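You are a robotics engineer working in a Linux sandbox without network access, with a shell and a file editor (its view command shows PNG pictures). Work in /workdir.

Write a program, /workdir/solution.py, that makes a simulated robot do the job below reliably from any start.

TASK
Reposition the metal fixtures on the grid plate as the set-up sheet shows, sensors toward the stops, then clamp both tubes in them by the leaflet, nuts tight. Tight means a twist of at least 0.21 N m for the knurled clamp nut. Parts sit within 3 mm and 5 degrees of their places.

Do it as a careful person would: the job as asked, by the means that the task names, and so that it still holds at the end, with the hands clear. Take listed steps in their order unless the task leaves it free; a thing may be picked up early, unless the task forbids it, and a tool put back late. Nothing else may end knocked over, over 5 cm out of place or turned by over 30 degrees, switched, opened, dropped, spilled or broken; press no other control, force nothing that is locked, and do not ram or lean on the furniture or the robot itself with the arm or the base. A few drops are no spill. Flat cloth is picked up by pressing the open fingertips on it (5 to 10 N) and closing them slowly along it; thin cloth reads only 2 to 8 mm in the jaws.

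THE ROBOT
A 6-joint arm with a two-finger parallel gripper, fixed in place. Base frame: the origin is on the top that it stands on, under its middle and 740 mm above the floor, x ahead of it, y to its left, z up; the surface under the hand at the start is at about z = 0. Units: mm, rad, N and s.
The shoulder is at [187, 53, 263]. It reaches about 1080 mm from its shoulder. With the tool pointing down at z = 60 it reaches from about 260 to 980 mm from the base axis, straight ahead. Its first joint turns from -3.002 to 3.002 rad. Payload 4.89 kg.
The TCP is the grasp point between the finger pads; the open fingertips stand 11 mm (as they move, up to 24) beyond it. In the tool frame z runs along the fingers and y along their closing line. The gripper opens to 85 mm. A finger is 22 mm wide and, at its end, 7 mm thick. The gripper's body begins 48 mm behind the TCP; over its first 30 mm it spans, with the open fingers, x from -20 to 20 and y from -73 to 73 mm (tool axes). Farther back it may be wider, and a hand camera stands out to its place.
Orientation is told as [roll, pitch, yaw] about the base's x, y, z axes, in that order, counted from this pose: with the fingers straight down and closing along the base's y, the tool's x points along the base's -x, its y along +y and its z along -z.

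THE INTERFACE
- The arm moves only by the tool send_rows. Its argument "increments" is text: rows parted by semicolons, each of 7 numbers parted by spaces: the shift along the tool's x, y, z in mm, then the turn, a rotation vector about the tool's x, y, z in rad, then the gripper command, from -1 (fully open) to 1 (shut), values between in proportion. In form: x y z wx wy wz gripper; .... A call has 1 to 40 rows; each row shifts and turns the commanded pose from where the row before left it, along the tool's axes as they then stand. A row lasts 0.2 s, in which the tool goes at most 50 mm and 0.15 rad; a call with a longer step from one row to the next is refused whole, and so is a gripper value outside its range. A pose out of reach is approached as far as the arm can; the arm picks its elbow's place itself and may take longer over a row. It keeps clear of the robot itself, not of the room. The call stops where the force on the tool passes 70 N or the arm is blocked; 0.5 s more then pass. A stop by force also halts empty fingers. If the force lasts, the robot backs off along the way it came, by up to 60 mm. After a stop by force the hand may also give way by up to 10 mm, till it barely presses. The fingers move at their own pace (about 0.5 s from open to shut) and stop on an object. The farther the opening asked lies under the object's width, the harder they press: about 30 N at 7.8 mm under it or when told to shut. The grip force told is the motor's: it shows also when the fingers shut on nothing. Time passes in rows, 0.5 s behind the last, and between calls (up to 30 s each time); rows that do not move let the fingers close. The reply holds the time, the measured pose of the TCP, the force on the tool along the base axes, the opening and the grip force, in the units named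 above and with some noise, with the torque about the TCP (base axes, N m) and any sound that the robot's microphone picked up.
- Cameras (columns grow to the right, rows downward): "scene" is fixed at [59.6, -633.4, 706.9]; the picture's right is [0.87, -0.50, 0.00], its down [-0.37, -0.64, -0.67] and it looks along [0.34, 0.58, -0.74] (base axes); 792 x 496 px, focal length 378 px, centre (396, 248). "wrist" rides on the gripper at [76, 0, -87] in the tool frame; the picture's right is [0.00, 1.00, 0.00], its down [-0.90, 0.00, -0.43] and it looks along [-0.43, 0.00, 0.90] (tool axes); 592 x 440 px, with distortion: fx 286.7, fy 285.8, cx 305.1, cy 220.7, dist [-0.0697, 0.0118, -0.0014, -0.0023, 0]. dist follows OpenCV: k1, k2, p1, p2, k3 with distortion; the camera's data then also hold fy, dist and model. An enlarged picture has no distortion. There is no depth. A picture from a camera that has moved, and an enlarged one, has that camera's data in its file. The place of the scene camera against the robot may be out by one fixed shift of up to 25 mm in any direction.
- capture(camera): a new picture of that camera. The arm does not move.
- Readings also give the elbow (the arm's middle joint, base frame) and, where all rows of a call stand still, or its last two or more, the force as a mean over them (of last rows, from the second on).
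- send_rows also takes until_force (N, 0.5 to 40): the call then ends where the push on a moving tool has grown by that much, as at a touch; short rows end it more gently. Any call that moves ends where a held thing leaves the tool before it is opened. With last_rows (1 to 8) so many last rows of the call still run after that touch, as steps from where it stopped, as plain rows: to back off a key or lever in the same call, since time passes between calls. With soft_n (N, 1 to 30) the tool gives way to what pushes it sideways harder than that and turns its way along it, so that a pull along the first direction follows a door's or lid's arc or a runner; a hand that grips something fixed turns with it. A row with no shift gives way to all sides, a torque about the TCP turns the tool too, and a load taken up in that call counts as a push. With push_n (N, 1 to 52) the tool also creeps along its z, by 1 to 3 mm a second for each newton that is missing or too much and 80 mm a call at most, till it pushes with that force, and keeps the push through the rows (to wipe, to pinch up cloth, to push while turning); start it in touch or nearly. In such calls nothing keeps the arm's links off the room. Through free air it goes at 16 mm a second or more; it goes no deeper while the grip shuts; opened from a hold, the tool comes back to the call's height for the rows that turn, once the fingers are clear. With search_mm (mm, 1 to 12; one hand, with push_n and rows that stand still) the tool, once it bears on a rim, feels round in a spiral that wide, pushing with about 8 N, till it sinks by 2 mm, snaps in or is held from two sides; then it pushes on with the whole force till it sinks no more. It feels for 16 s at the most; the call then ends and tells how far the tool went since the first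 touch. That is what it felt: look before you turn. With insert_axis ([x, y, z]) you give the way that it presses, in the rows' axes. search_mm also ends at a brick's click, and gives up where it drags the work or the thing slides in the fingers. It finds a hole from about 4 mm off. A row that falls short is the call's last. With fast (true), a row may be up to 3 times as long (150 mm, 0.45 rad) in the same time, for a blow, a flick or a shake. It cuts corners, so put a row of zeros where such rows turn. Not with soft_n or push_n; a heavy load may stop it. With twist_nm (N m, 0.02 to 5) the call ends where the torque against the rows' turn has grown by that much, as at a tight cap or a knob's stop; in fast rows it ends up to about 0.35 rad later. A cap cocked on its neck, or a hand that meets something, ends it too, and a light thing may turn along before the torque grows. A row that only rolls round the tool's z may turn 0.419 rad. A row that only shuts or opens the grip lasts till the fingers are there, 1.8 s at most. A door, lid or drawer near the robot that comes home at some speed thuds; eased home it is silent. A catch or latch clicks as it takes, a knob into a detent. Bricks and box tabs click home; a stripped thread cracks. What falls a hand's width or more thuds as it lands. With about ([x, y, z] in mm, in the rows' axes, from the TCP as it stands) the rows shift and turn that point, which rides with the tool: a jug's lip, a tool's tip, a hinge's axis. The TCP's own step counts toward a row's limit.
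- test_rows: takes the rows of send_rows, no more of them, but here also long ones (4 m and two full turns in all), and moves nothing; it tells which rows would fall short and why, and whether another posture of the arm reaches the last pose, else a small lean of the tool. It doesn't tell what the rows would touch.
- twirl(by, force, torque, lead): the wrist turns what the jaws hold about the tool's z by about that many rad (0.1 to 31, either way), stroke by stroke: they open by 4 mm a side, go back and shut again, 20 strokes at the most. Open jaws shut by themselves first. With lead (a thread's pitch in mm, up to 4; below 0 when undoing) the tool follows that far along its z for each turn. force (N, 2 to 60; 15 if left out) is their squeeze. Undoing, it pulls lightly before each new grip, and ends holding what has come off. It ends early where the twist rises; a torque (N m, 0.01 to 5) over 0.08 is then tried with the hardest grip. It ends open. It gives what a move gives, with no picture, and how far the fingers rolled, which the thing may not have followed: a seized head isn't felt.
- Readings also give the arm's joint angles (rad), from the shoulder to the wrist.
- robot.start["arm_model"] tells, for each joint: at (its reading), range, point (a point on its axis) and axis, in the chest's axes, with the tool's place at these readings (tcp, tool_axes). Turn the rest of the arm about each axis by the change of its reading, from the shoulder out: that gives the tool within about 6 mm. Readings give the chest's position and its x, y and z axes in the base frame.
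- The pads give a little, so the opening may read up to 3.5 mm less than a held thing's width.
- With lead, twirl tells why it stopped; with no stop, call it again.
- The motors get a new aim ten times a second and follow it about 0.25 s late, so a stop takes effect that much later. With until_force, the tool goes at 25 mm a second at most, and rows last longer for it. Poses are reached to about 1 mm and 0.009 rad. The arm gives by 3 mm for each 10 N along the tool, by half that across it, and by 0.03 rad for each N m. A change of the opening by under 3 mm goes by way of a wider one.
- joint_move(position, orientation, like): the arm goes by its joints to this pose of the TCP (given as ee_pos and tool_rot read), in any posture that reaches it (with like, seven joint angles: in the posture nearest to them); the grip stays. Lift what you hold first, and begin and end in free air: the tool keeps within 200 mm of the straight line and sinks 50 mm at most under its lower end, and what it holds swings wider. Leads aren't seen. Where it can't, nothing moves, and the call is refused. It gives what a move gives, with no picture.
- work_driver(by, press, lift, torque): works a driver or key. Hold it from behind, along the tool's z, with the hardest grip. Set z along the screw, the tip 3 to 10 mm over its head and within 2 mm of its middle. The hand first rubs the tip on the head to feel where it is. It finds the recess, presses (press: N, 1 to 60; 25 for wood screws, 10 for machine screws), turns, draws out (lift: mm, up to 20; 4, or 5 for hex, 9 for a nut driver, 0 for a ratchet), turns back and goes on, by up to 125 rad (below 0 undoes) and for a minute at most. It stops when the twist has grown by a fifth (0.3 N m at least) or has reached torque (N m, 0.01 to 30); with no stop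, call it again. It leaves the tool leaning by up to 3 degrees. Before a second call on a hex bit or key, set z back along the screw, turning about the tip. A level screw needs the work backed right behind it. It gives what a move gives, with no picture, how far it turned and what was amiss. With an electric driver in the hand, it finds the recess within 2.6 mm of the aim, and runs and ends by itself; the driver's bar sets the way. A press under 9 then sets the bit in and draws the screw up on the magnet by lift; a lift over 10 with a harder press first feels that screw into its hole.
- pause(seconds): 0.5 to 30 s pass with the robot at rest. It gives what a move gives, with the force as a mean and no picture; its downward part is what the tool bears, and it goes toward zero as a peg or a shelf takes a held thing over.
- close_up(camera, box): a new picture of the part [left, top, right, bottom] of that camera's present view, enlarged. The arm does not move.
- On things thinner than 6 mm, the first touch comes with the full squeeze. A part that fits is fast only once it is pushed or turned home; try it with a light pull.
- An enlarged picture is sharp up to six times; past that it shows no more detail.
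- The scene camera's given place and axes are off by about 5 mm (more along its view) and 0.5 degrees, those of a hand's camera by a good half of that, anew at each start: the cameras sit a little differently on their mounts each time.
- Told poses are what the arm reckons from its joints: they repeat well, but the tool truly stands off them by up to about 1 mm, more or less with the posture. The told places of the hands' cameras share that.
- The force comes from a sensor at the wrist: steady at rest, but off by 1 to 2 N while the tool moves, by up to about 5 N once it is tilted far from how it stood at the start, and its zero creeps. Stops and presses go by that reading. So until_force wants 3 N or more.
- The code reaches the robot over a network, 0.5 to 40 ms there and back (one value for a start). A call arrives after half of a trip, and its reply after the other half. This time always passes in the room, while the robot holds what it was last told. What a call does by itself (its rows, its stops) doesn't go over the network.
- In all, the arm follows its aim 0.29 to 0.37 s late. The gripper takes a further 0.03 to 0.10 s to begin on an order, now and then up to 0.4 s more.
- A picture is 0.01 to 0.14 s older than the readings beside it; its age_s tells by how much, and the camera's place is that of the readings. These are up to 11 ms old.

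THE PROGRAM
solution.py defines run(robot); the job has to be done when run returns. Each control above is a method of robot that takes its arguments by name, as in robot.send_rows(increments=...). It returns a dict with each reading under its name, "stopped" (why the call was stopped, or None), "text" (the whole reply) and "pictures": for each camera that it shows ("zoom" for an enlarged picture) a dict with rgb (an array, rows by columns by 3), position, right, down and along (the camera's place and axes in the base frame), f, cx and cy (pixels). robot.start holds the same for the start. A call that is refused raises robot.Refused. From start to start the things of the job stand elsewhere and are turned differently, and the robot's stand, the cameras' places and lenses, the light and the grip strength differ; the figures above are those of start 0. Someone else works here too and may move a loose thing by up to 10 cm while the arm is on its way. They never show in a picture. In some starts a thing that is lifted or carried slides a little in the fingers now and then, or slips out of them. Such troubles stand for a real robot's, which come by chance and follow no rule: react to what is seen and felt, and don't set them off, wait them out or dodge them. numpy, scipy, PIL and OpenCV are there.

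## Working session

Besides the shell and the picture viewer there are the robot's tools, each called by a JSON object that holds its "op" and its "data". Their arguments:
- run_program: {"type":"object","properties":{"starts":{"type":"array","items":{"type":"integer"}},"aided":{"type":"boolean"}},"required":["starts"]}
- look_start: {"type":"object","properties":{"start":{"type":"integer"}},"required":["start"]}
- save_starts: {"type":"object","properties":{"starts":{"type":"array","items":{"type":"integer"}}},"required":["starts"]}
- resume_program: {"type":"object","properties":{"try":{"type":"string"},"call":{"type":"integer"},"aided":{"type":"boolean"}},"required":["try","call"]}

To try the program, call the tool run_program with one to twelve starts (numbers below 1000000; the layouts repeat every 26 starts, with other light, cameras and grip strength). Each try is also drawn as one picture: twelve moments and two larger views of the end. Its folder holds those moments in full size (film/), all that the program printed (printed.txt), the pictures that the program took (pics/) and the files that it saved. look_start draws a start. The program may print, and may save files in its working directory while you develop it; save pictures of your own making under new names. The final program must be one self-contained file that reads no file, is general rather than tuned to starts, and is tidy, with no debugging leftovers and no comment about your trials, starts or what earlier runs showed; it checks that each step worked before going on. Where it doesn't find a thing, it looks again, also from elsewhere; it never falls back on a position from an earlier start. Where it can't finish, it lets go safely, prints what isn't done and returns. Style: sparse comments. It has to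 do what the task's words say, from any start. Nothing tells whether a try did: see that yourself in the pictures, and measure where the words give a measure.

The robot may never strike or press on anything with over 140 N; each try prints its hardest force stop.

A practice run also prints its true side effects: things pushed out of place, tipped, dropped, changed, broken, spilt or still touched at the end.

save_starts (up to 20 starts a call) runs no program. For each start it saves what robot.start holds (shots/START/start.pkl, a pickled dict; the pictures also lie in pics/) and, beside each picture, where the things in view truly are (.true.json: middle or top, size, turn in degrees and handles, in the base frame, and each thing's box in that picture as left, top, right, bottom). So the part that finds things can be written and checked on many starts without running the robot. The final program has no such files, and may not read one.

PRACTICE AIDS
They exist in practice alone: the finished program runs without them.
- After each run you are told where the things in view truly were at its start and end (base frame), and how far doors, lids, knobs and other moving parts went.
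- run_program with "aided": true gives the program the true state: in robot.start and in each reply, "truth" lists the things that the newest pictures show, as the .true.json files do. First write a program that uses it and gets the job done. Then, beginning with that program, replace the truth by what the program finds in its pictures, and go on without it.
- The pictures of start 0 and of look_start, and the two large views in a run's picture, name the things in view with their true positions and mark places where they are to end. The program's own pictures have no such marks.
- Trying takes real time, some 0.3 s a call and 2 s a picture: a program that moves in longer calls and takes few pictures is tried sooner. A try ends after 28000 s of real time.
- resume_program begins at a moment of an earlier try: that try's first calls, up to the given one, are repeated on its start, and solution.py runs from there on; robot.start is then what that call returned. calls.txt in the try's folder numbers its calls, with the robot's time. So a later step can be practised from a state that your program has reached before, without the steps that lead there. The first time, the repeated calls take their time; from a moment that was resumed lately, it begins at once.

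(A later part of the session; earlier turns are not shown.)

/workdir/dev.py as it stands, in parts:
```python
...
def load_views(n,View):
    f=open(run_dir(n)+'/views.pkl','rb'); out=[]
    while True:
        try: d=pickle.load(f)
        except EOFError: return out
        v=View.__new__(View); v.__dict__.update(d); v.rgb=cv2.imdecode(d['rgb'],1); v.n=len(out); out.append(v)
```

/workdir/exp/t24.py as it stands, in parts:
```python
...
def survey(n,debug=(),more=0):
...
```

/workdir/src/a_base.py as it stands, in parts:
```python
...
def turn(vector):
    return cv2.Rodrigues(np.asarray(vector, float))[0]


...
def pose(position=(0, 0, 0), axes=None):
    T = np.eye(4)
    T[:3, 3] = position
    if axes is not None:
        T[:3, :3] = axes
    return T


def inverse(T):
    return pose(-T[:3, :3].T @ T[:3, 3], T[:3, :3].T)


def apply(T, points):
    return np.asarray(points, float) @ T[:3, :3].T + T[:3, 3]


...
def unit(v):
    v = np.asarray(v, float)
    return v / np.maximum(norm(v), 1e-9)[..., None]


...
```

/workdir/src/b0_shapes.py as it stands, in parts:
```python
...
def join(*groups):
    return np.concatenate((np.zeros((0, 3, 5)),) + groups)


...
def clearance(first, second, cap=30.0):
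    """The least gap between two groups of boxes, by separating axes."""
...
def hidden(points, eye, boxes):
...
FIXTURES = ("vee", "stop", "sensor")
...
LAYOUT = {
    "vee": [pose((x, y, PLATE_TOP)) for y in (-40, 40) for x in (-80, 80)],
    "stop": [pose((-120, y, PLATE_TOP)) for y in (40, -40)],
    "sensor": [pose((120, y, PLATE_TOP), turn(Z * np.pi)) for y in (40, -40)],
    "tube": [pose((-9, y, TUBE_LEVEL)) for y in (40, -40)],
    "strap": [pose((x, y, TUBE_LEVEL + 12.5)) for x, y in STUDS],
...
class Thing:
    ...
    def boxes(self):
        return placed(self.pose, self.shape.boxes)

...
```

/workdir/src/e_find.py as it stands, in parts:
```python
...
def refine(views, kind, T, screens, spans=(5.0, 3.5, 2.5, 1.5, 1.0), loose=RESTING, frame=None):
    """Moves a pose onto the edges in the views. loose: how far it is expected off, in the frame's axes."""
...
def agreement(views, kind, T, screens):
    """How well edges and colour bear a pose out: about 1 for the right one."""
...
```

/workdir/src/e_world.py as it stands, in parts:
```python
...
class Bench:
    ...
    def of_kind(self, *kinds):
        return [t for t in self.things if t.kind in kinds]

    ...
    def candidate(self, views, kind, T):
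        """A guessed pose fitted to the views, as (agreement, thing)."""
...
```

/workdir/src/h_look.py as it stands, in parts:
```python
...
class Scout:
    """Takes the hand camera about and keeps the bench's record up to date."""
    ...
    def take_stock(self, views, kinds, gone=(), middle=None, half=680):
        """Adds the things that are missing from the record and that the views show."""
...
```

```bash
cd /workdir && cat src/e_find.py
```

```text
# ---------------------------------------------------------------- finding things in pictures

CONTRAST = np.array([[1 / 3, 1 / 3, 1 / 3], [2.0, -2.0, 0.0], [0.0, -2.0, 2.0]], np.float32)
USUAL_AGREEMENT = {"vee": 0.75, "stop": 0.6, "sensor": 0.68, "tube": 0.52, "strap": 0.8, "washer": 0.78, "nut": 0.85,
                   "rack": 0.5}
USUAL_AGREEMENT["card"] = 0.7  # DEV
RESTING = (20, 20, 4, 0.15, 0.15, 0.5)
LEVELLED = (20, 20, 0.15, 0.003, 0.003, 0.5)


def ramp(value, low, high):
    return np.clip((value - low) / (high - low), 0, 1)


def plate_colour(views, plate):
    spots = apply(plate, HOLES[(HOLES[:, 0] < 200) & (HOLES[:, 1] < 100)] + (20, 20, 0))
    values = [sample(v.rgb, pixels)[v.inside(pixels)] for v in views for pixels in [v.project(spots)]]
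    return np.median(np.vstack(values), 0).astype(np.float32)


def layers(view, kind, blur=0.7):
    """The picture relative to the plate's grey, and as a fourth layer how much it has the colour of a kind."""
    if getattr(view, "layer_kind", None) != kind:
        plain = (view.rgb.astype(np.float32) + 4) / (view.grey + 4)
        logs = np.log(cv2.GaussianBlur(plain, (0, 0), 0.8))
        red, blue, light = logs[..., 0] - logs[..., 1], logs[..., 2] - logs[..., 1], logs[..., 1]
        glare = ramp(view.rgb.max(2).astype(np.float32), 235, 250)
        neutral = ramp(np.hypot(red, blue), 0.16, 0.06)
        if kind == "vee":
            around = np.maximum(cv2.blur(np.maximum(light, 0), (91, 91)), 0)
            match = neutral * ramp(light - around, -0.3, -0.6)
        elif kind == "stop":
            match = ramp(red, 0.1, 0.45) * ramp(blue, -0.2, -0.45)
        elif kind == "sensor":
            match = ramp(blue - red, 0.2, 0.7)
        elif kind == "nut":
            match = ramp(red + blue, 0.15, 0.55) * ramp(red, 0.1, 0.3)
        elif kind == "strap":
            match = np.maximum(ramp(0.4 * red - blue, 0.09, 0.2), glare) * ramp(red, 0.22, 0.12)
        elif kind == "card":
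            match = ramp(light, 0.15, 0.4) * ramp(red, -0.14, -0.06)
        else:
            match = np.maximum(neutral, glare) * ramp(light, -0.8, -0.5)
        view.layer_kind, view.layer_cache = kind, {0: np.dstack([plain, match])}
    if blur not in view.layer_cache:
        view.layer_cache[blur] = cv2.GaussianBlur(view.layer_cache[0], (0, 0), blur)
    return view.layer_cache[blur]


def edge_points(shape, T, eye, screens=None):
    """Visible edge points, the outward direction across each, its weight and whether it bounds the colour."""
    index, outline = shape.visible(T, eye)
    local = shape.points[index]
    n1, n2 = shape.normal1[index], shape.normal2[index]
    across = unit(np.cross(shape.along[index], apply(inverse(T), eye) - local))
    across *= np.where((across * (n1 + n2)).sum(1) < 0, -1, 1)[:, None]
    coloured = outline & (shape.owner[index] < len(shape.solids))
    cut = np.maximum(np.abs((across * n1).sum(1)) + np.abs((across * n2).sum(1)) - 1, 0)
    points = apply(T, local - across * (shape.rounding * cut * coloured * shape.sharp[index])[:, None])
    weight = shape.weight[index] * np.where(coloured | (shape.owner[index] < 0), 1.0, 0.4)
    keep = np.ones(len(points), bool) if screens is None else ~hidden(points + 2 * unit(eye - points), eye, screens)
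    return points[keep], across[keep] @ T[:3, :3].T, weight[keep], coloured[keep]


def edge_offsets(view, kind, T, screens, span):
    """For the edges of a shape: how far from each the picture has its edge, and how clear that is."""
    points, across, weight, coloured = edge_points(SHAPES[kind], T, view.eye, screens)
    keep = view.inside(view.project(points), 4) & ~hidden(2 * points - view.eye, view.eye, view.hand)
    points, across, weight, coloured = points[keep], across[keep], weight[keep], coloured[keep]
    if len(points) < 6:
        return None
    scale = view.scale(points.mean(0))
    step = max(span / 10, 0.4 / scale)
    shifts = np.arange(-13, 14) * step
    start = view.project(points)
    normal = view.project(points + across) - start
    tangent = normal[:, ::-1] * (1, -1)
    pixels = (start[:, None, None] + normal[:, None, None] * shifts[:, None, None]
              + tangent[:, None, None] * np.array([-1.0, 0.0, 1.0])[:, None])
    blur = 0.7 if step * scale < 1.2 else 1.5 if step * scale < 2.5 else 3.0
    profile = sample(layers(view, kind, blur), pixels).mean(2)
    change = profile[:, 4:] - profile[:, :-4]
    strength = norm(change[..., :3] @ CONTRAST.T) / (profile[..., :3].mean((1, 2))[:, None] + 0.15)
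    strength = np.sqrt(strength + 0.01) - 0.1 - 0.8 * change[..., 3] * coloured[:, None]
    rated = strength[:, 1:-1] * np.exp(-0.5 * (shifts[3:-3] / max(span, 1.5 / scale)) ** 2)
    peak = (strength[:, 1:-1] >= strength[:, :-2]) & (strength[:, 1:-1] >= strength[:, 2:])
    best = np.where(peak, rated, -1).argmax(1) + 1
    before, at, after = (strength[np.arange(len(best)), best + k] for k in (-1, 0, 1))
    offset = shifts[best + 2] + step * np.clip(0.5 * (after - before) / (2 * at - before - after + 1e-6), -1, 1)
    clear = ramp(at, 0.08, 0.3) * peak.any(1)
    inner = sample(layers(view, kind), start - normal * 2.5)[:, 3]
    return points, across, weight, offset, clear, np.where(coloured, inner, np.nan), np.full(len(points), scale)


def all_offsets(views, kind, T, screens, span):
    found = [f for f in (edge_offsets(v, kind, T, screens, span) for v in views) if f is not None]
    return [np.concatenate(column) for column in zip(*found)]


def refine(views, kind, T, screens, spans=(5.0, 3.5, 2.5, 1.5, 1.0), loose=RESTING, frame=None):
    """Moves a pose onto the edges in the views. loose: how far it is expected off, in the frame's axes."""
    shape, first = SHAPES[kind], T
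    axes = np.eye(3) if frame is None else frame[:3, :3]
    prior = np.kron(np.eye(2), axes.T) / np.array(loose)[:, None]
    if kind in ROUND:
        prior = np.vstack([prior, np.r_[0, 0, 0, 1e3 * T[:3, :3] @ ROUND[kind]]])
    for span in spans:
        found = all_offsets(views, kind, T, screens, span)
        if not found:
            break
        points, across, weight, offset, clear, _, scale = found
        middle = apply(T, shape.middle)
        slope = np.c_[across, np.cross(points - middle, across)]
        moved = np.r_[middle - apply(first, shape.middle), turn_of(T @ inverse(first))]
        noise = 0.1 + 0.3 / scale
        step = np.zeros(6)
        for tolerance in (1.0, 0.5, 0.3, 0.3):
            w = clear * weight / 15 / noise ** 2 / (1 + ((offset - slope @ step) / (noise + 0.4 * tolerance * span)) ** 2)
            step = np.linalg.solve(slope.T @ (slope * w[:, None]) + prior.T @ prior,
                                   slope.T @ (w * offset) - prior.T @ prior @ moved)
        T = shifted(pose(axes=turn(step[3:])) @ shifted(T, -middle), middle + step[:3])
    return T


def yellow_cap(views, T, screens):
    """Whether a sensor's cap shows where a pose has it; the post alone looks the same from front and back."""
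    cap = apply(T, [(23, y, 37.7) for y in (-3, 0, 3)])
    solid = join(screens, placed(T, SHAPES["sensor"].boxes[:2]))
    seen = [ramp(np.log(red / blue), 0.3, 0.7).max() for v in views
            if v.inside(v.project(cap)).all() and not hidden(cap, v.eye, join(solid, v.hand)).any()
            for red, _, blue, _ in [sample(layers(v, "sensor"), v.project(cap)).T]]
    return np.mean(seen) if seen else 0.8


def agreement(views, kind, T, screens):
    """How well edges and colour bear a pose out: about 1 for the right one."""
    found = all_offsets(views, kind, T, screens, 1.5)
    if not found or np.isnan(found[5]).all():
        return 0.0
    _, across, weight, offset, clear, inner, scale = found
    support = clear * np.exp(-0.5 * (offset / (0.5 + 0.5 / scale)) ** 2)
    mean = np.average(support, weights=weight)
    if kind == "tube":
        ends = weight * (np.abs(across @ T[:3, 0]) > 0.5)
        mean *= ramp((ends @ support + 5) / (ends.sum() + 10), -0.3, 0.5)
    if kind == "sensor":
        mean *= 0.5 + 0.5 * yellow_cap(views, T, screens)
    one_sided = norm(np.average((support - mean)[:, None] * across, 0, weight))
    share = weight.sum() / edge_points(SHAPES[kind], T, views[0].eye)[2].sum() / min(len(views), 2)
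    return (mean - one_sided) * ramp(np.nanmean(inner), 0.05, 0.6) * ramp(share, 0, 0.5) / USUAL_AGREEMENT[kind]


def slide_to_ends(views, T, screens):
    """Shifts a tube along itself to where its ends are seen."""
    def ends(shift):
        moved = T @ pose(X * shift)
        found = all_offsets(views, "tube", moved, screens, 2.5)
        return (found[2] * found[4] * np.exp(-found[3] ** 2 / 8))[np.abs(found[1] @ T[:3, 0]) > 0.5].sum() if found else 0
    return refine(views, "tube", T @ pose(X * max(np.arange(-48, 49, 3.0), key=ends)), screens, (2.5, 1.5, 1.0))


def level_grid(middle, half, step):
    ticks = np.arange(-half, half + step / 2, step)
    return middle + np.stack([*np.meshgrid(ticks, ticks), np.zeros((len(ticks),) * 2)], -1)


def evidence(view, kind, middle, cells, cell):
    """Maps on a level through the middle: 16 directions of edge, then 16 of edge with the kind's colour inside."""
    grid = level_grid(middle, cells * cell, cell / 2)
    pixels = view.project(grid)
    patch = sample(layers(view, kind, 0.7 if view.scale(middle) * cell < 4 else 1.5), pixels)
    valid = cv2.erode(view.inside(pixels).astype(np.float32), np.ones((5, 5)))
    feature = np.log(patch[..., :3] + 0.05) @ CONTRAST.T
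    gx, gy = (cv2.Sobel(feature, -1, *d, scale=0.25) for d in ((1, 0), (0, 1)))
    xx, yy, xy = (gx * gx).sum(2), (gy * gy).sum(2), (gx * gy).sum(2)
    amount = ramp(np.sqrt(xx + yy), 0.04, 0.25) * valid / (xx + yy + 1e-6)
    colour = cv2.GaussianBlur(patch[..., 3], (0, 0), 2.0)
    cx, cy = (cv2.Sobel(colour, -1, *d, scale=0.7) * valid for d in ((1, 0), (0, 1)))
    plain, tinted = [], []
    for a in np.arange(16) * np.pi / 8:
        if len(plain) < 8:
            edge = np.maximum((np.cos(2 * a) * (xx - yy) + np.sin(2 * a) * 2 * xy - 0.5 * (xx + yy)) * 2 * amount, 0)
            plain.append(cv2.GaussianBlur(cv2.dilate(edge.astype(np.float32), np.ones((3, 3))), (0, 0), 1.2)[::2, ::2])
        else:
            plain.append(plain[-8])
        tinted.append(0.5 * plain[-1] - 0.5 * (np.cos(a) * cx + np.sin(a) * cy)[::2, ::2])
    return np.array(plain + tinted, np.float32), valid[::2, ::2]


def guesses(views, kind, spot, rests, levels, window, count):
    """The resting poses within a window about a spot that match the views best."""
    shape = SHAPES[kind]
    cell = 2.0
    inner = int(window / cell)
    cells = inner + int(1.3 * shape.radius / cell) + 3
    found, maps = [], {}
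    for rest in rests if views else ():
        upright = kind in ROUND and abs(rest[2, :3] @ ROUND[kind]) > 0.99
        twofold = any(abs((rest @ s @ inverse(rest))[2, 2] - 1) < 1e-3 for s in shape.symmetry[1:])
        yaws = [0.0] if upright else np.arange(0, np.pi * (1 if twofold else 2), 3.2 * cell / shape.radius)
        for level in levels:
            if level == PLATE_TOP and kind in FIXTURES and rest[2, 2] > 0.9:
                level -= PIN
            middle = np.r_[spot[:2], level + apply(rest, shape.middle)[2]]
            plane = np.r_[spot[:2], 20 * round(middle[2] / 20)]
            if plane[2] not in maps:
                maps[plane[2]] = [[np.lib.stride_tricks.sliding_window_view(m, (2 * inner + 1,) * 2, (-2, -1))
                                   for m in evidence(v, kind, plane, cells, cell)] for v in views]
            for yaw in yaws:
                axes = turn(Z * yaw) @ rest[:3, :3]
                T = pose(middle - axes @ shape.middle, axes)
                total, seen, full = 0.0, 0.0, 0.0
                for view, (windows, valid) in zip(views, maps[plane[2]]):
                    points, across, weight, coloured = edge_points(shape, T, view.eye)
                    pick = np.searchsorted(np.cumsum(weight), (np.arange(48) + 0.5) * weight.sum() / 48)
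                    ray = points[pick] - view.eye
                    flat = view.eye + ray * ((plane[2] - view.eye[2]) / ray[:, 2:]) - plane
                    col, row = np.clip(np.round(flat[:, :2] / cell) + cells - inner, 0, 2 * (cells - inner)).astype(int).T
                    direction = np.round(np.arctan2(across[pick, 1], across[pick, 0]) * 8 / np.pi).astype(int) % 16
                    total = total + windows[direction + 16 * coloured[pick], row, col].sum(0)
                    seen = seen + 4 * valid[row[::4], col[::4]].sum(0)
                    full += 48
                score = total / (0.85 * seen + 0.15 * full + 6)
                for _ in range(2):
                    row, col = np.unravel_index(score.argmax(), score.shape)
                    found.append((score[row, col], shifted(T, cell * np.array([col - inner, row - inner, 0]))))
                    score[max(row - 10, 0):row + 11, max(col - 10, 0):col + 11] = -1
    found.sort(key=lambda item: -item[0])
    best = []
    for score, T in found:
        if score < max(0.25, 0.65 * found[0][0]) or len(best) == count:
            break
        if all(distance(kind, T, other) > 3 * cell + 0.1 * shape.radius for _, other in best):
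            best.append((score, T))
    return best


def distance(kind, first, second):
    """How far the ends of a thing lie apart in two poses, its symmetry taken into account."""
    shape = SHAPES[kind]
    marks = np.array([ROUND[kind], -ROUND[kind]]) if kind in ROUND else np.vstack([np.eye(3), -np.eye(3)])
    marks = shape.middle + marks * shape.radius
    return min(norm(apply(first @ s, marks) - apply(second, marks)).max() for s in shape.symmetry)


def showing(views, spot, count):
    """The views that show a spot best."""
    def rating(view):
        pixel = view.project(spot)
        room = min(pixel.min(), (view.size - pixel).min()) / view.scale(spot)
        return -1 if hidden(spot[None], view.eye, view.hand)[0] else min(room + 20, 90) * min(view.scale(spot), 1.5)
    return sorted((v for v in views if rating(v) > 0), key=rating, reverse=True)[:count]


def colour_map(views, kind, grid):
    total, seen = np.zeros((2,) + grid.shape[:2], np.float32)
    for view in views:
        pixels = view.project(grid)
        valid = view.inside(pixels)
        valid[valid] = ~hidden(grid[valid], view.eye, view.hand)
        if valid.any():
            total[valid] += sample(layers(view, kind, 1.5), pixels[valid])[:, 3]
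            seen += valid
    return total / np.maximum(seen, 1), seen > 0


def colour_spots(views, kind, grid, weight, window):
    """Middles of windows that together cover all places with the colour of a kind."""
    amount = cv2.GaussianBlur(weight * colour_map(views, kind, grid)[0], (0, 0), 2.5)
    while amount.max() > 0.15:
        spot = grid[np.unravel_index(amount.argmax(), amount.shape)]
        amount[np.abs(grid - spot).max(2) <= window - 5] = 0
        yield spot


def find_cards(views, plate):
    """The set-up sheet and the leaflet, which lean back behind the plate."""
    step, half = 4.0, 720.0
    x, y, yaw = np.meshgrid(np.arange(-420, 421, 6.0), np.arange(125, 300, 5.0), np.radians(np.arange(-21, 22, 1.5)))
    score = np.zeros(x.shape)
    for height in (0.0, 30.0, 70.0, 120.0):
        white, seen = colour_map(views, "card", apply(plate, level_grid(Z * height * CARD_LEAN[2, 2], half, step)))
        white = cv2.GaussianBlur(cv2.morphologyEx(white, cv2.MORPH_CLOSE, np.ones((3, 3))), (0, 0), 1.0)
        white[~seen] = np.nan
        back = height * CARD_LEAN[1, 2]
        pairs = [((u, 6), (u, -6)) for u in np.linspace(-200, 200, 8)] if not height else [
            ((208 * s, back), (220 * s, back)) for s in (-1, 1)]
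        for pair in pairs:
            inside, outside = (sample(white, (np.stack([x + u * np.cos(yaw) - v * np.sin(yaw),
                                                        y + u * np.sin(yaw) + v * np.cos(yaw)], -1) + half) / step)
                               for u, v in pair)
            score += np.nan_to_num(inside - outside, nan=0.3) / 14
    cards = []
    while score.max() > 0.35 and len(cards) < 2:
        i = np.unravel_index(score.argmax(), score.shape)
        T = plate @ pose((x[i], y[i], 0), turn(Z * yaw[i]))
        if DEBUG: print("card", score[i], x[i], y[i], yaw[i])  # DEV
        cards.append(Thing("card", refine(views, "card", T, join(), (5.0, 3.5, 2.5), LEVELLED)))
        score[np.abs(x - x[i]) < 400] = 0
    return cards
```

View /workdir/tmp/a.png

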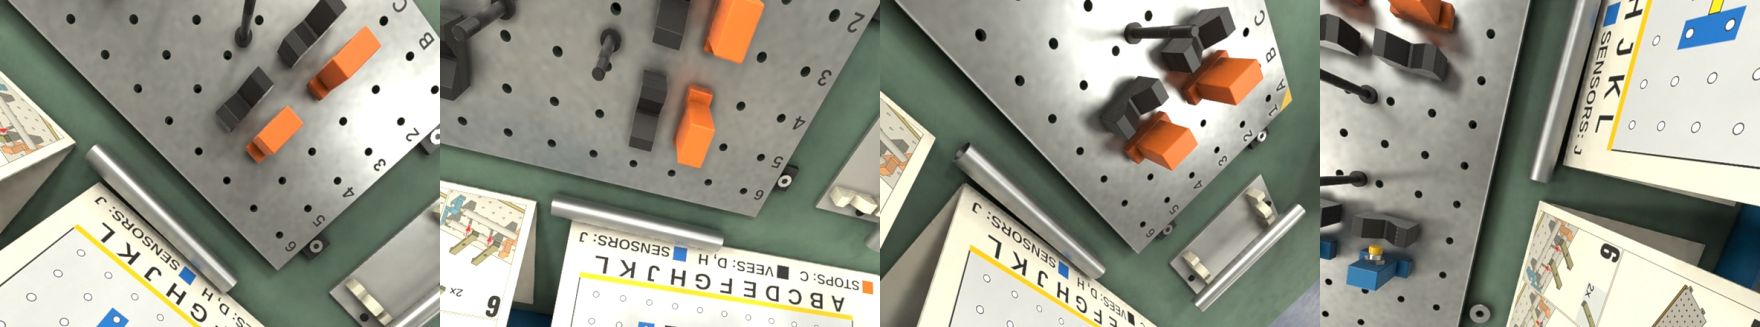

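```bash
cd /workdir && cat exp/t24.py && cat > exp/t29.py <<'E'
from exp.t24 import *
vs0,B=survey('21_4'); vs=load_views('21_4',View)
S=Scout.__new__(Scout); S.bench=B; G['trace']=print; G['DEBUG']=True
tubes=B.of_kind('tube'); B.things=[t for t in B.things if t.kind not in FIXTURES]
B.things.remove(max(tubes,key=lambda t:apply(inverse(B.plate),t.middle)[0]))
for k in FIXTURES:
    for T in LAYOUT[k]: t=Thing(k,B.plate@T); t.installed=True; B.things.append(t)
T=pose((577,89,12.5),turn(Z*np.radians(-46)))
views=vs[51:54]
th=Thing('tube',T); alike=join(*[t.boxes for t in B.of_kind('tube',"card")])
print([hidden(th.middle + 150 * unit(th.middle - v.eye)[None], v.eye, alike)[0] for v in views], clearance(th.body,B.boxes()))
T2=refine(views,'tube',T,B.boxes()); print(agreement(views,'tube',T2,B.boxes()), B.candidate(views,'tube',T)[0])
t0=time.time(); S.take_stock(views,['tube'],(),np.array([540,60,20.]),170); print(time.time()-t0)
E
./py exp/t29.py | tail -20
```

```text
# re-run the survey of a full run offline: t24.py 18_50 [kind]
from exp.notes import *
import time
def survey(n,debug=(),more=0):
    s=int(n.split('_')[1]); vs=load_views(n,View)
    log=open(run_dir(n)+'/log.txt').read(); k=log[:log.index('found')].count('VIEW'); vs=vs[:k]
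    me=inverse(vs[-1].told)@vs[-1].pose
    for v in vs: v.correct(me); v.grey=vs[-1].grey
    P=true_plate(s); B=Bench(P); B.things+=find_cards(vs,P); o=[]
    for k in ('rack',)+SEARCH_ORDER:
        G['DEBUG']=k in debug; t0=time.time(); c=COUNT.get(k,1); tr=[x['centre'] for x in truth(s) if k in x['name']]
        r=B.search(vs,k,P[:3,3],680,c+more); e=[]
        for i,(sc,t) in enumerate(r):
            d=min([norm(apply(t.pose,(t.shape.corners.min(0)+t.shape.corners.max(0))/2)-x) for x in tr],default=0)
            e.append('%.2f'%sc+('/%.0f'%d if d>3 else ''))
            if i<c: B.things.append(t)
        o.append(f'{k[:4]} '+' '.join(e)+(' %.0fs'%(time.time()-t0) if time.time()-t0>10 else ''))
    print(n,' | '.join(o),flush=True)
    return vs,B
if __name__=='__main__':
    for n in [a for a in sys.argv[1:] if '_' in a]: vs,B=survey(n,sys.argv,'more' in sys.argv)
    ims=[crop(v,t.kind,[t.pose],B.boxes(t),size=330) for k in sys.argv if k in COUNT for t in B.of_kind(k) for v in showing(vs,t.middle,4)]
    if ims: cv2.imwrite('tmp/a.png',grid(ims,4))
21_4 rack 0.95 | stop 1.24 1.22 | sens 1.13 1.03 | nut 1.05 1.04 | vee 1.12 1.07 1.03 0.93 | stra 1.11 0.91 | tube 1.23 1.08 | wash 1.08/137 1.02
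[np.True_, np.True_, np.True_] -11.69682113221755
1.496615784483906 0.0
found tube 0.37068820857991086 [-95.09  28.86  29.63] [-0.04  0.    1.  ]
18.376911640167236
```

```bash
cd /workdir && grep -n -i "card" src/b0_shapes.py && sed -n '/^class Thing/,/^$/p' src/b0_shapes.py && grep -n "def body" -A6 src/b0_shapes.py && grep -n "UNSEEN\|WORK_AREA\|BACK_FRAME" src/b0_shapes.py; echo; awk '/===== washer/{f=1} f' runs/021_start12/log.txt | grep "MISHAP\|blocked\|passed its limit\|INJECT\|found\|moved" | cut -c1-130 | head -30; awk '/===== strap/{f=1} /===== washer/{f=0} f' runs/021_start12/log.txt | grep "INJECT\|found\|moved" | cut -c1-130;  awk '/===== strap/{exit} 1' runs/021_start12/log.txt | grep "INJECT\|moved" | cut -c1-130
```

```text
155:CARD_LEAN = pose(axes=turn(X * np.radians(-30)))
192:        "card": Shape([apply(CARD_LEAN, block(214, (0, 0.5), (0, 303)))],
193:                      join(placed(CARD_LEAN, box(214, (0, 5), (0, 303))), box(200, (100, 180), (0, 170))),
class Thing:
    def __init__(self, kind, T):
        self.kind, self.shape, self.pose = kind, SHAPES[kind], T
        self.steady = self.installed = False

237:    def body(self):
238-        return self.boxes[:-2] if self.kind in FIXTURES else self.boxes
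239-
240-
203:WORK_AREA = box((-560, 600), (-400, 300), 500)
204:BACK_FRAME = box(3000, (372, 600), (0, 2000))

  683 INJECT washer 11 11
  686 MISHAP dropped on purpose
  695 moved []
  705 found washer 0.84 [-229.02   21.2    11.77] [ 0.01 -0.76  0.65]
  719 MISHAP it is not seen where it should be
  726 moved []
  738 found washer 0.66 [-224.06  -98.71   10.26] [-0.  1.  0.]
  748 MISHAP it is not seen where it should be
  755 moved []
  763 found washer 0.7 [-191.65 -125.07    9.64] [ 0.    1.   -0.09]
  775 MISHAP it is not seen where it should be
  782 moved []
  787 found washer 0.64 [-225.11  -14.21    9.47] [ 0.    0.99 -0.11]
  796 MISHAP it is not seen where it should be
  804 moved []
  812 found washer 0.66 [-224.18   58.44   10.08] [-0.    1.   -0.01]
  869 MISHAP it is not seen where it should be
  877 moved []
  888 found washer 0.64 [-49.56  -8.7   30.5 ] [-0.    1.   -0.04]
  906 MISHAP it is not seen where it should be
  912 moved []
  916 found washer 1.0 [-229.68  -28.4    11.45] [ 0.   -0.69  0.72]
  921 MISHAP it is not seen where it should be
  928 moved []
  935 found washer 0.54 [-224.22  -54.76   10.08] [ 0.    1.   -0.01]
  945 MISHAP it is not seen where it should be
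  951 moved []
  956 found washer 0.65 [-224.26   58.17   10.48] [-0.    1.   -0.01]
  965 MISHAP it is not seen where it should be
  971 moved []
  558 INJECT strap 5 14
  569 moved []
  576 found strap 1.08 [264.74  24.55  10.01] [0. 0. 1.]
  602 INJECT strap 8 15
  614 moved []
  617 found strap 1.13 [301.4   62.64  10.43] [-1.    0.    0.01]
  202 INJECT vee 13 17
  214 moved []
  304 INJECT stop 7 21
  317 moved []
  327 INJECT stop 8 23
  339 moved []
  350 INJECT stop 9 17
  360 moved [('nut', array([ 211.78, -739.62,   10.  ]))]
  431 INJECT tube 8 19
  443 moved []
  507 moved []
```

```bash
cd /workdir && echo "== 0 tube"; awk '/===== tube/{f=1} f' runs/021_start0/log.txt | grep "MISHAP\|blocked\|INJECT\|found\|=====\|in hand\|placed" | cut -c1-170 | head -32; echo "== 0 stop"; grep -B7 "MISHAP a move was stopped" runs/021_start0/log.txt | cut -c1-260; echo "== 24"; grep "MISHAP\|INJECT\|found vee\|=====\|in hand\|gripped\|plan" runs/021_start24/log.txt | cut -c1-220 | grep -B5 "shifted" | head -16
```

```text
== 0 tube
  349 ===== tube [-9.  40.  55.7] from [-321.52   26.26   30.5 ] t 387.7
  357 INJECT tube 14 18
  360 MISHAP dropped on purpose
  398 found tube 0.44 [-26.83  25.74  33.38] [0.01 0.   1.  ]
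  501 found tube 0.35 [ -20.75 -110.6    26.74] [-0.01  0.    1.  ]
  623 found tube 0.21 [  63.4  -110.87   29.64] [-0.02  0.    1.  ]
  623 ===== tube [-9.  40.  55.7] from [-372.57   20.29   30.5 ] t 527.9
  644 in hand 76 [ 1.13  0.93  0.82  0.74  0.68  0.4  -0.02  0.01] [ 0.15  0.75 -0.  ] [-0.   -0.12  0.05] plate [-0.39  0.62  0.25]
  650 in hand 77 [ 1.21  1.06  0.96  0.91  0.37  0.25  0.16 -0.03] [ 0.15 -0.01 -0.01] [ 0.   -0.22 -0.11] plate [-0.35  0.33  0.41]
  654 in hand 78 [ 1.14  1.07  0.97  0.92  0.41  0.31  0.18 -0.02] [0.02 0.02 0.  ] [-0.   -0.14 -0.  ] plate [-0.36  0.54  0.35]
  657 MISHAP it doesn't go in
  692 found tube 1.36 [  44.67 -252.75   12.42] [-0. -0.  1.]
  692 found tube 0.0 [  80.48 -129.89   49.44] [-0.01  0.    1.  ]
  747 found tube 0.8 [-25.92  20.88  38.65] [ 0.07 -0.    1.  ]
  747 ===== tube [-9.  40.  55.7] from [  44.67 -252.75   12.5 ] t 652.1
  758 INJECT tube 9 17
  761 MISHAP dropped on purpose
  777 found tube 1.29 [ 42.28 -99.82  30.22] [-0.  0.  1.]
  777 ===== tube [-9.  40.  55.7] from [ 42.28 -99.82  30.5 ] t 693.1
  789 in hand 96 [1.06 0.94 0.82 0.66 0.48 0.33 0.26 0.15] [-0.    0.84  0.12] [-0.    0.03  0.08] plate [-0.27  0.58  0.27]
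  793 in hand 97 [0.86 0.76 0.84 0.8  0.76 0.61 0.41 0.1 ] [ 0.   -0.05  0.06] [-0.    0.08 -0.03] plate [-0.58  0.76  0.32]
  798 in hand 98 [0.82 0.76 0.83 0.8  0.75 0.61 0.31 0.12] [ 0.   -0.25 -3.18] [ 0.   -0.14  0.36] plate [-0.27  0.63  0.35]
  803 MISHAP it doesn't go in
  817 found tube 1.33 [  45.35 -252.2    12.96] [ 0. -0.  1.]
  817 ===== tube [-9.  40.  55.7] from [  45.35 -252.2    12.5 ] t 747.8
  826 in hand 103 [1.08 0.99 1.   0.73 0.46 0.3  0.26 0.16] [-0.    0.71  0.06] [-0.    0.02  0.16] plate [-0.4   0.64  0.23]
  830 in hand 104 [1.05 0.95 0.91 0.77 0.71 0.46 0.26 0.16] [0.   0.04 0.12] [-0.    0.13 -0.11] plate [-0.68  0.68  0.42]
  834 in hand 105 [1.02 0.9  0.79 0.77 0.72 0.54 0.29 0.13] [0.   0.03 0.11] [-0.    0.12 -0.08] plate [-0.43  0.49  0.23]
  838 MISHAP it doesn't go in
  852 found tube 1.39 [  45.51 -248.97   12.64] [ 0. -0.  1.]
  852 ===== tube [-9.  40.  55.7] from [  45.51 -248.97   12.5 ] t 800.9
  862 in hand 110 [0.76 0.88 0.82 0.65 0.4  0.29 0.3  0.33] [-0.    0.84 -1.84] [-0.   -1.2   0.14] plate [-0.21  0.67  0.11]
== 0 stop
  221 rows 2 {} [ 697.  -195.4  109.3] [ 0.29 -0.05 -0.26] [-0.5  0.  -0.5] 70.6 None ['t: 188.7', 'mean force: [-0.65, -0.15, -0.15]', 'wrist_torque: [0.0, -0.06, -0.01]', 'finger_force: 0.0']
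  222 rows 2 {} [ 696.  -194.7   86.3] [-0.11 -0.08 -0.23] [ 0.  -0.5 -0.2] 70.6 None ['t: 189.8', 'wrist_torque: [0.06, -0.02, 0.0]', 'finger_force: 0.1']
  223 rows 11 {'until_force': 8} [ 696.3 -194.7   44.4] [ 0.19 -0.08 -0.12] [-0.7 -0.6 -0.5] 70.6 None ['t: 192.6', 'wrist_torque: [0.08, -0.1, -0.01]', 'finger_force: 0.1']
  224 rows 2 {} [ 696.6 -195.    44.6] [ 0.49 -0.38  0.08] [ 0.1 -0.2 -0.3] 51.9 None ['t: 194.6', 'mean force: [-0.37, -0.39, 0.15]', 'wrist_torque: [-0.05, -0.13, -0.01]', 'finger_force: 29.9']
  224 gripped 51.9 [0.08 0.62 0.08] [-0.11 -0.18 -0.02]
  225 rows 4 {'until_force': 30} [ 696.1 -195.1   64.5] [-0.01 -0.48 -0.02] [ 0.1 -0.2 -2.7] 51.9 None ['t: 196.1', 'wrist_torque: [0.03, 0.0, -0.02]', 'finger_force: 29.2']
  226 rows 19 {} [ 655.4 -167.3   86. ] [ 43.4  -28.41   8.28] [-0.1 -0.3 -0.3] 52.3 stopped in row 10: the force on the tool passed its limit at 70 N (the readings are from after the stop); the commanded pose is now the measured one ['t: 198.7', 'wrist_torque
  226 MISHAP a move was stopped
== 24
  251 found vee 0.98 [-177.    48.2   27.5] [-1.    0.01 -0.01]
  251 ===== vee [-80.  40.  18.] from [-177.    48.2   28. ] t 224.8
  253 plan w 52 cost 0.66 tilts 22.5 22.5 False True
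  258 gripped 52.1 [-0.17  0.25 -0.54] [-0.02  0.06 -0.19]
  265 in hand 32 [ 0.1   0.    0.    0.    0.03  0.01  0.01  0.01 -0.1  -0.1  -0.1  -0.1  -0.04 -0.1  -0.1  -0.08 -0.04 -0.04] [-0.06 -0.29  0.06] [ 0.03  0.07 -0.02] plate [0. 0. 0.]
  265 MISHAP it has shifted in the fingers
  280 found vee 1.06 [  90.74 -209.3    10.04] [-1.   -0.02  0.01]
  280 ===== vee [-80.  40.  18.] from [  90.74 -209.3    10.  ] t 265.7
  282 plan w 52 cost 0.42 tilts 0.0 0.0 False True
  286 gripped 52.1 [-0.31  0.44  0.6 ] [ 0.12 -0.14 -0.17]
  291 in hand 37 [ 0.15  0.05  0.05  0.06  0.02  0.02  0.02  0.02 -0.05 -0.05 -0.05 -0.05 -0.05 -0.02 -0.05 -0.05 -0.05 -0.05] [-0.67 -0.42 -0.2 ] [0.01 0.18 0.06] plate [0. 0. 0.]
  291 MISHAP it has shifted in the fingers
  306 found vee 1.06 [  90.01 -209.89    9.8 ] [1.   0.02 0.01]
  306 ===== vee [-80.  40.  18.] from [  90.01 -209.89   10.  ] t 305.8
  308 plan w 52 cost 0.42 tilts 0.0 0.0 False True
  313 gripped 52.1 [ 0.24  0.33 -0.16] [ 0.11 -0.08 -0.24]
```

```bash
cd /workdir && grep "MISHAP\|INJECT\|found vee\|=====\|VIEW\|measure" runs/021_start0/log.txt | cut -c1-130 | awk '/INJECT/{f=1} f' | head -24 | grep -v VIEW; grep -A12 "INJECT tube 14" runs/021_start0/log.txt | grep VIEW | head -3; ./py exp/notes.py 21_24 32 37 21_0 f50 f51
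```

```text
  156 INJECT vee 16 17
  160 MISHAP dropped on purpose
  175 found vee 0.83 [ 263.46 -168.83   30.77] [-0.01 -0.02  1.  ]
  175 ===== vee [-80. -40.  18.] from [ 263.46 -168.83   31.  ] t 107.9
  177 measure vee [17] 1.14 [ 0.05  0.42 -0.12] [-0.06 -0.03 -0.3 ]
  190 measure vee [19] 1.11 [-0.11 -0.05 -0.05] [-0.04 -0.   -0.05]
  190 ===== vee [ 80. -40.  18.] from [179.76 -20.25  36.  ] t 133.9
  193 measure vee [20] 1.21 [ 0.56  0.87 -0.07] [-0.05 -0.03 -0.54]
  205 measure vee [22] 1.26 [-0.08  0.1  -0.07] [-0.03 -0.    0.12]
  205 ===== vee [-80.  40.  18.] from [-180.09   60.11   36.  ] t 159.2
  207 measure vee [23] 1.08 [ 0.45  1.14 -0.08] [-0.04 -0.03  0.03]
  219 measure vee [25] 1.24 [ 0.05  0.37 -0.04] [-0.05 -0.01 -0.03]
  364 VIEW 50
  366 VIEW 51
```

View /workdir/tmp/a.png

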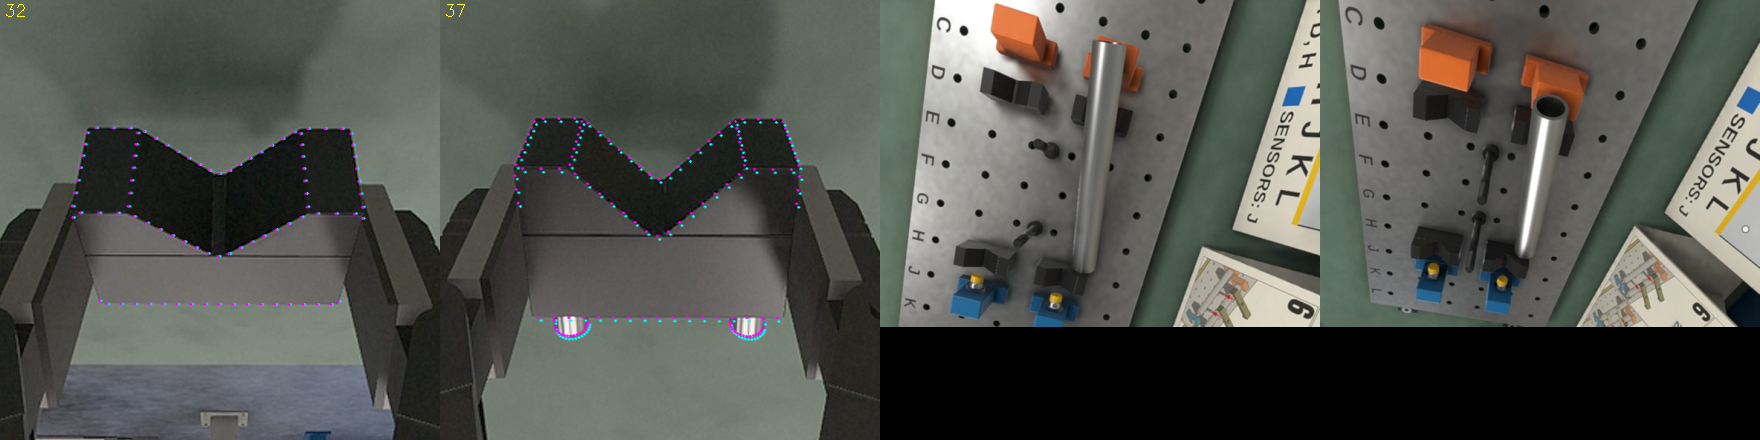

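```bash
cd /workdir && grep -B14 -A8 "MISHAP a move was stopped" runs/021_start0/log.txt | sed -n '1,6p;14,23p' | cut -c1-420; head -3 runs/021_start0/calls.txt | cut -c1-300; grep -n "198.7" runs/021_start0/calls.txt | cut -c1-1500; grep "found" runs/021_start0/log.txt | head -12
```

```text
  219 measure vee [25] 1.24 [ 0.05  0.37 -0.04] [-0.05 -0.01 -0.03]
  219 placed True 0.41
  219 ===== vee [80. 40. 18.] from [179.87  59.92  36.  ] t 184.4
  219 plan w 52 cost 0.3 tilts 0.0 0.0 True True
  220 rows 10 {} [ 697.  -195.5  109.4] [ 0.32 -0.17 -0.25] [-0.7  0.   0.2] 85.0 None ['t: 187.3', 'mean force: [-0.04, -0.68, -0.02]', 'wrist_torque: [0.0, -0.1, -0.02]', 'finger_force: 0.1']
  221 VIEW 26
  226 rows 19 {} [ 655.4 -167.3   86. ] [ 43.4  -28.41   8.28] [-0.1 -0.3 -0.3] 52.3 stopped in row 10: the force on the tool passed its limit at 70 N (the readings are from after the stop); the commanded pose is now the measured one ['t: 198.7', 'wrist_torque: [0.05, -0.04, 0.01]', 'finger_force: 0.1', 'stops so far: 1, the hardest at 70 N']
  226 MISHAP a move was stopped
  228 rows 3 {} [ 657.2 -168.    91. ] [ 1.8 -0.7  5. ] [-0.2 -0.1 11.6] 0.0 None ['t: 199.9', 'mean force: [-0.34, 0.4, 8.93]', 'wrist_torque: [0.01, -0.13, 0.0]', 'finger_force: 24.2', 'stops so far: 1, the hardest at 70 N']
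  228 rows 2 {} [ 657.1 -168.1   91.5] [-0.1 -0.1  0.5] [-1.  -0.7  1.2] 8.2 None ['t: 201.7', 'mean force: [-0.85, -0.6, 1.17]', 'wrist_torque: [0.07, -0.1, -0.02]', 'finger_force: 0.0', 'stops so far: 1, the hardest at 70 N']
  229 rows 2 {} [ 656.  -167.5  164.2] [-1.2  0.5 -5.8] [-0.3 -0.4 -0.7] 8.2 None ['t: 202.7', 'wrist_torque: [0.05, -0.07, -0.03]', 'finger_force: 0.1', 'stops so far: 1, the hardest at 70 N']
  230 rows 2 {} [ 656.1 -167.5  164.4] [0.1 0.  0.2] [-0.6 -0.8 -0.6] 85.0 None ['t: 204.4', 'mean force: [-0.46, -0.62, -0.55]', 'wrist_torque: [0.11, -0.11, -0.03]', 'finger_force: 0.0', 'stops so far: 1, the hardest at 70 N']
  231 rows 7 {} [ 721.  -168.6  302.6] [0.01 0.09 0.41] [-1.1  0.3 -0.1] 85.0 None ['t: 206.7', 'mean force: [-0.99, 0.35, 0.39]', 'wrist_torque: [-0.04, -0.14, -0.02]', 'finger_force: 0.1', 'stops so far: 1, the hardest at 70 N']
  232 VIEW 27
  233 rows 7 {} [597.3 -98.1 294.8] [0.12 0.27 0.5 ] [ 0.2  0.  -0.4] 85.0 None ['t: 208.9', 'mean force: [0.04, -0.32, -0.23]', 'wrist_torque: [-0.03, -0.01, -0.01]', 'finger_force: 0.1', 'stops so far: 1, the hardest at 70 N']
  234 VIEW 28
1 4.7 s send_rows
2 4.7 s capture
3 8.5 s send_rows
102:102 198.7 s send_rows
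   43 found rack 0.92 [-347.45   20.07    2.12] [-0.  0.  1.]
   54 found stop 1.2 [179.95  99.96  49.54] [ 0.01 -0.01  1.  ]
   54 found stop 1.13 [-38.03 171.4   11.61] [-1.   -0.01  0.01]
   73 found sensor 1.13 [311.03 -61.87  44.71] [-0.  0.  1.]
   73 found sensor 0.94 [-151.44 -161.42   44.08] [-0.  0.  1.]
   81 found nut 1.02 [ 203.94 -236.12   10.02] [-0.01 -0.02  1.  ]
   81 found nut 1.0 [ 215.35 -306.83   10.28] [-0.02 -0.04  1.  ]
  108 found vee 1.05 [179.87  59.92  35.6 ] [-0.02 -0.01  1.  ]
  108 found vee 1.03 [-180.09   60.11   35.07] [-0.    0.01  1.  ]
  108 found vee 0.93 [-180.01  -20.29   34.95] [-0.02 -0.01  1.  ]
  108 found vee 0.91 [179.76 -20.25  34.53] [-0.01 -0.01  1.  ]
  124 found strap 1.05 [300.19  88.14  11.67] [-0.02  0.01  1.  ]
```

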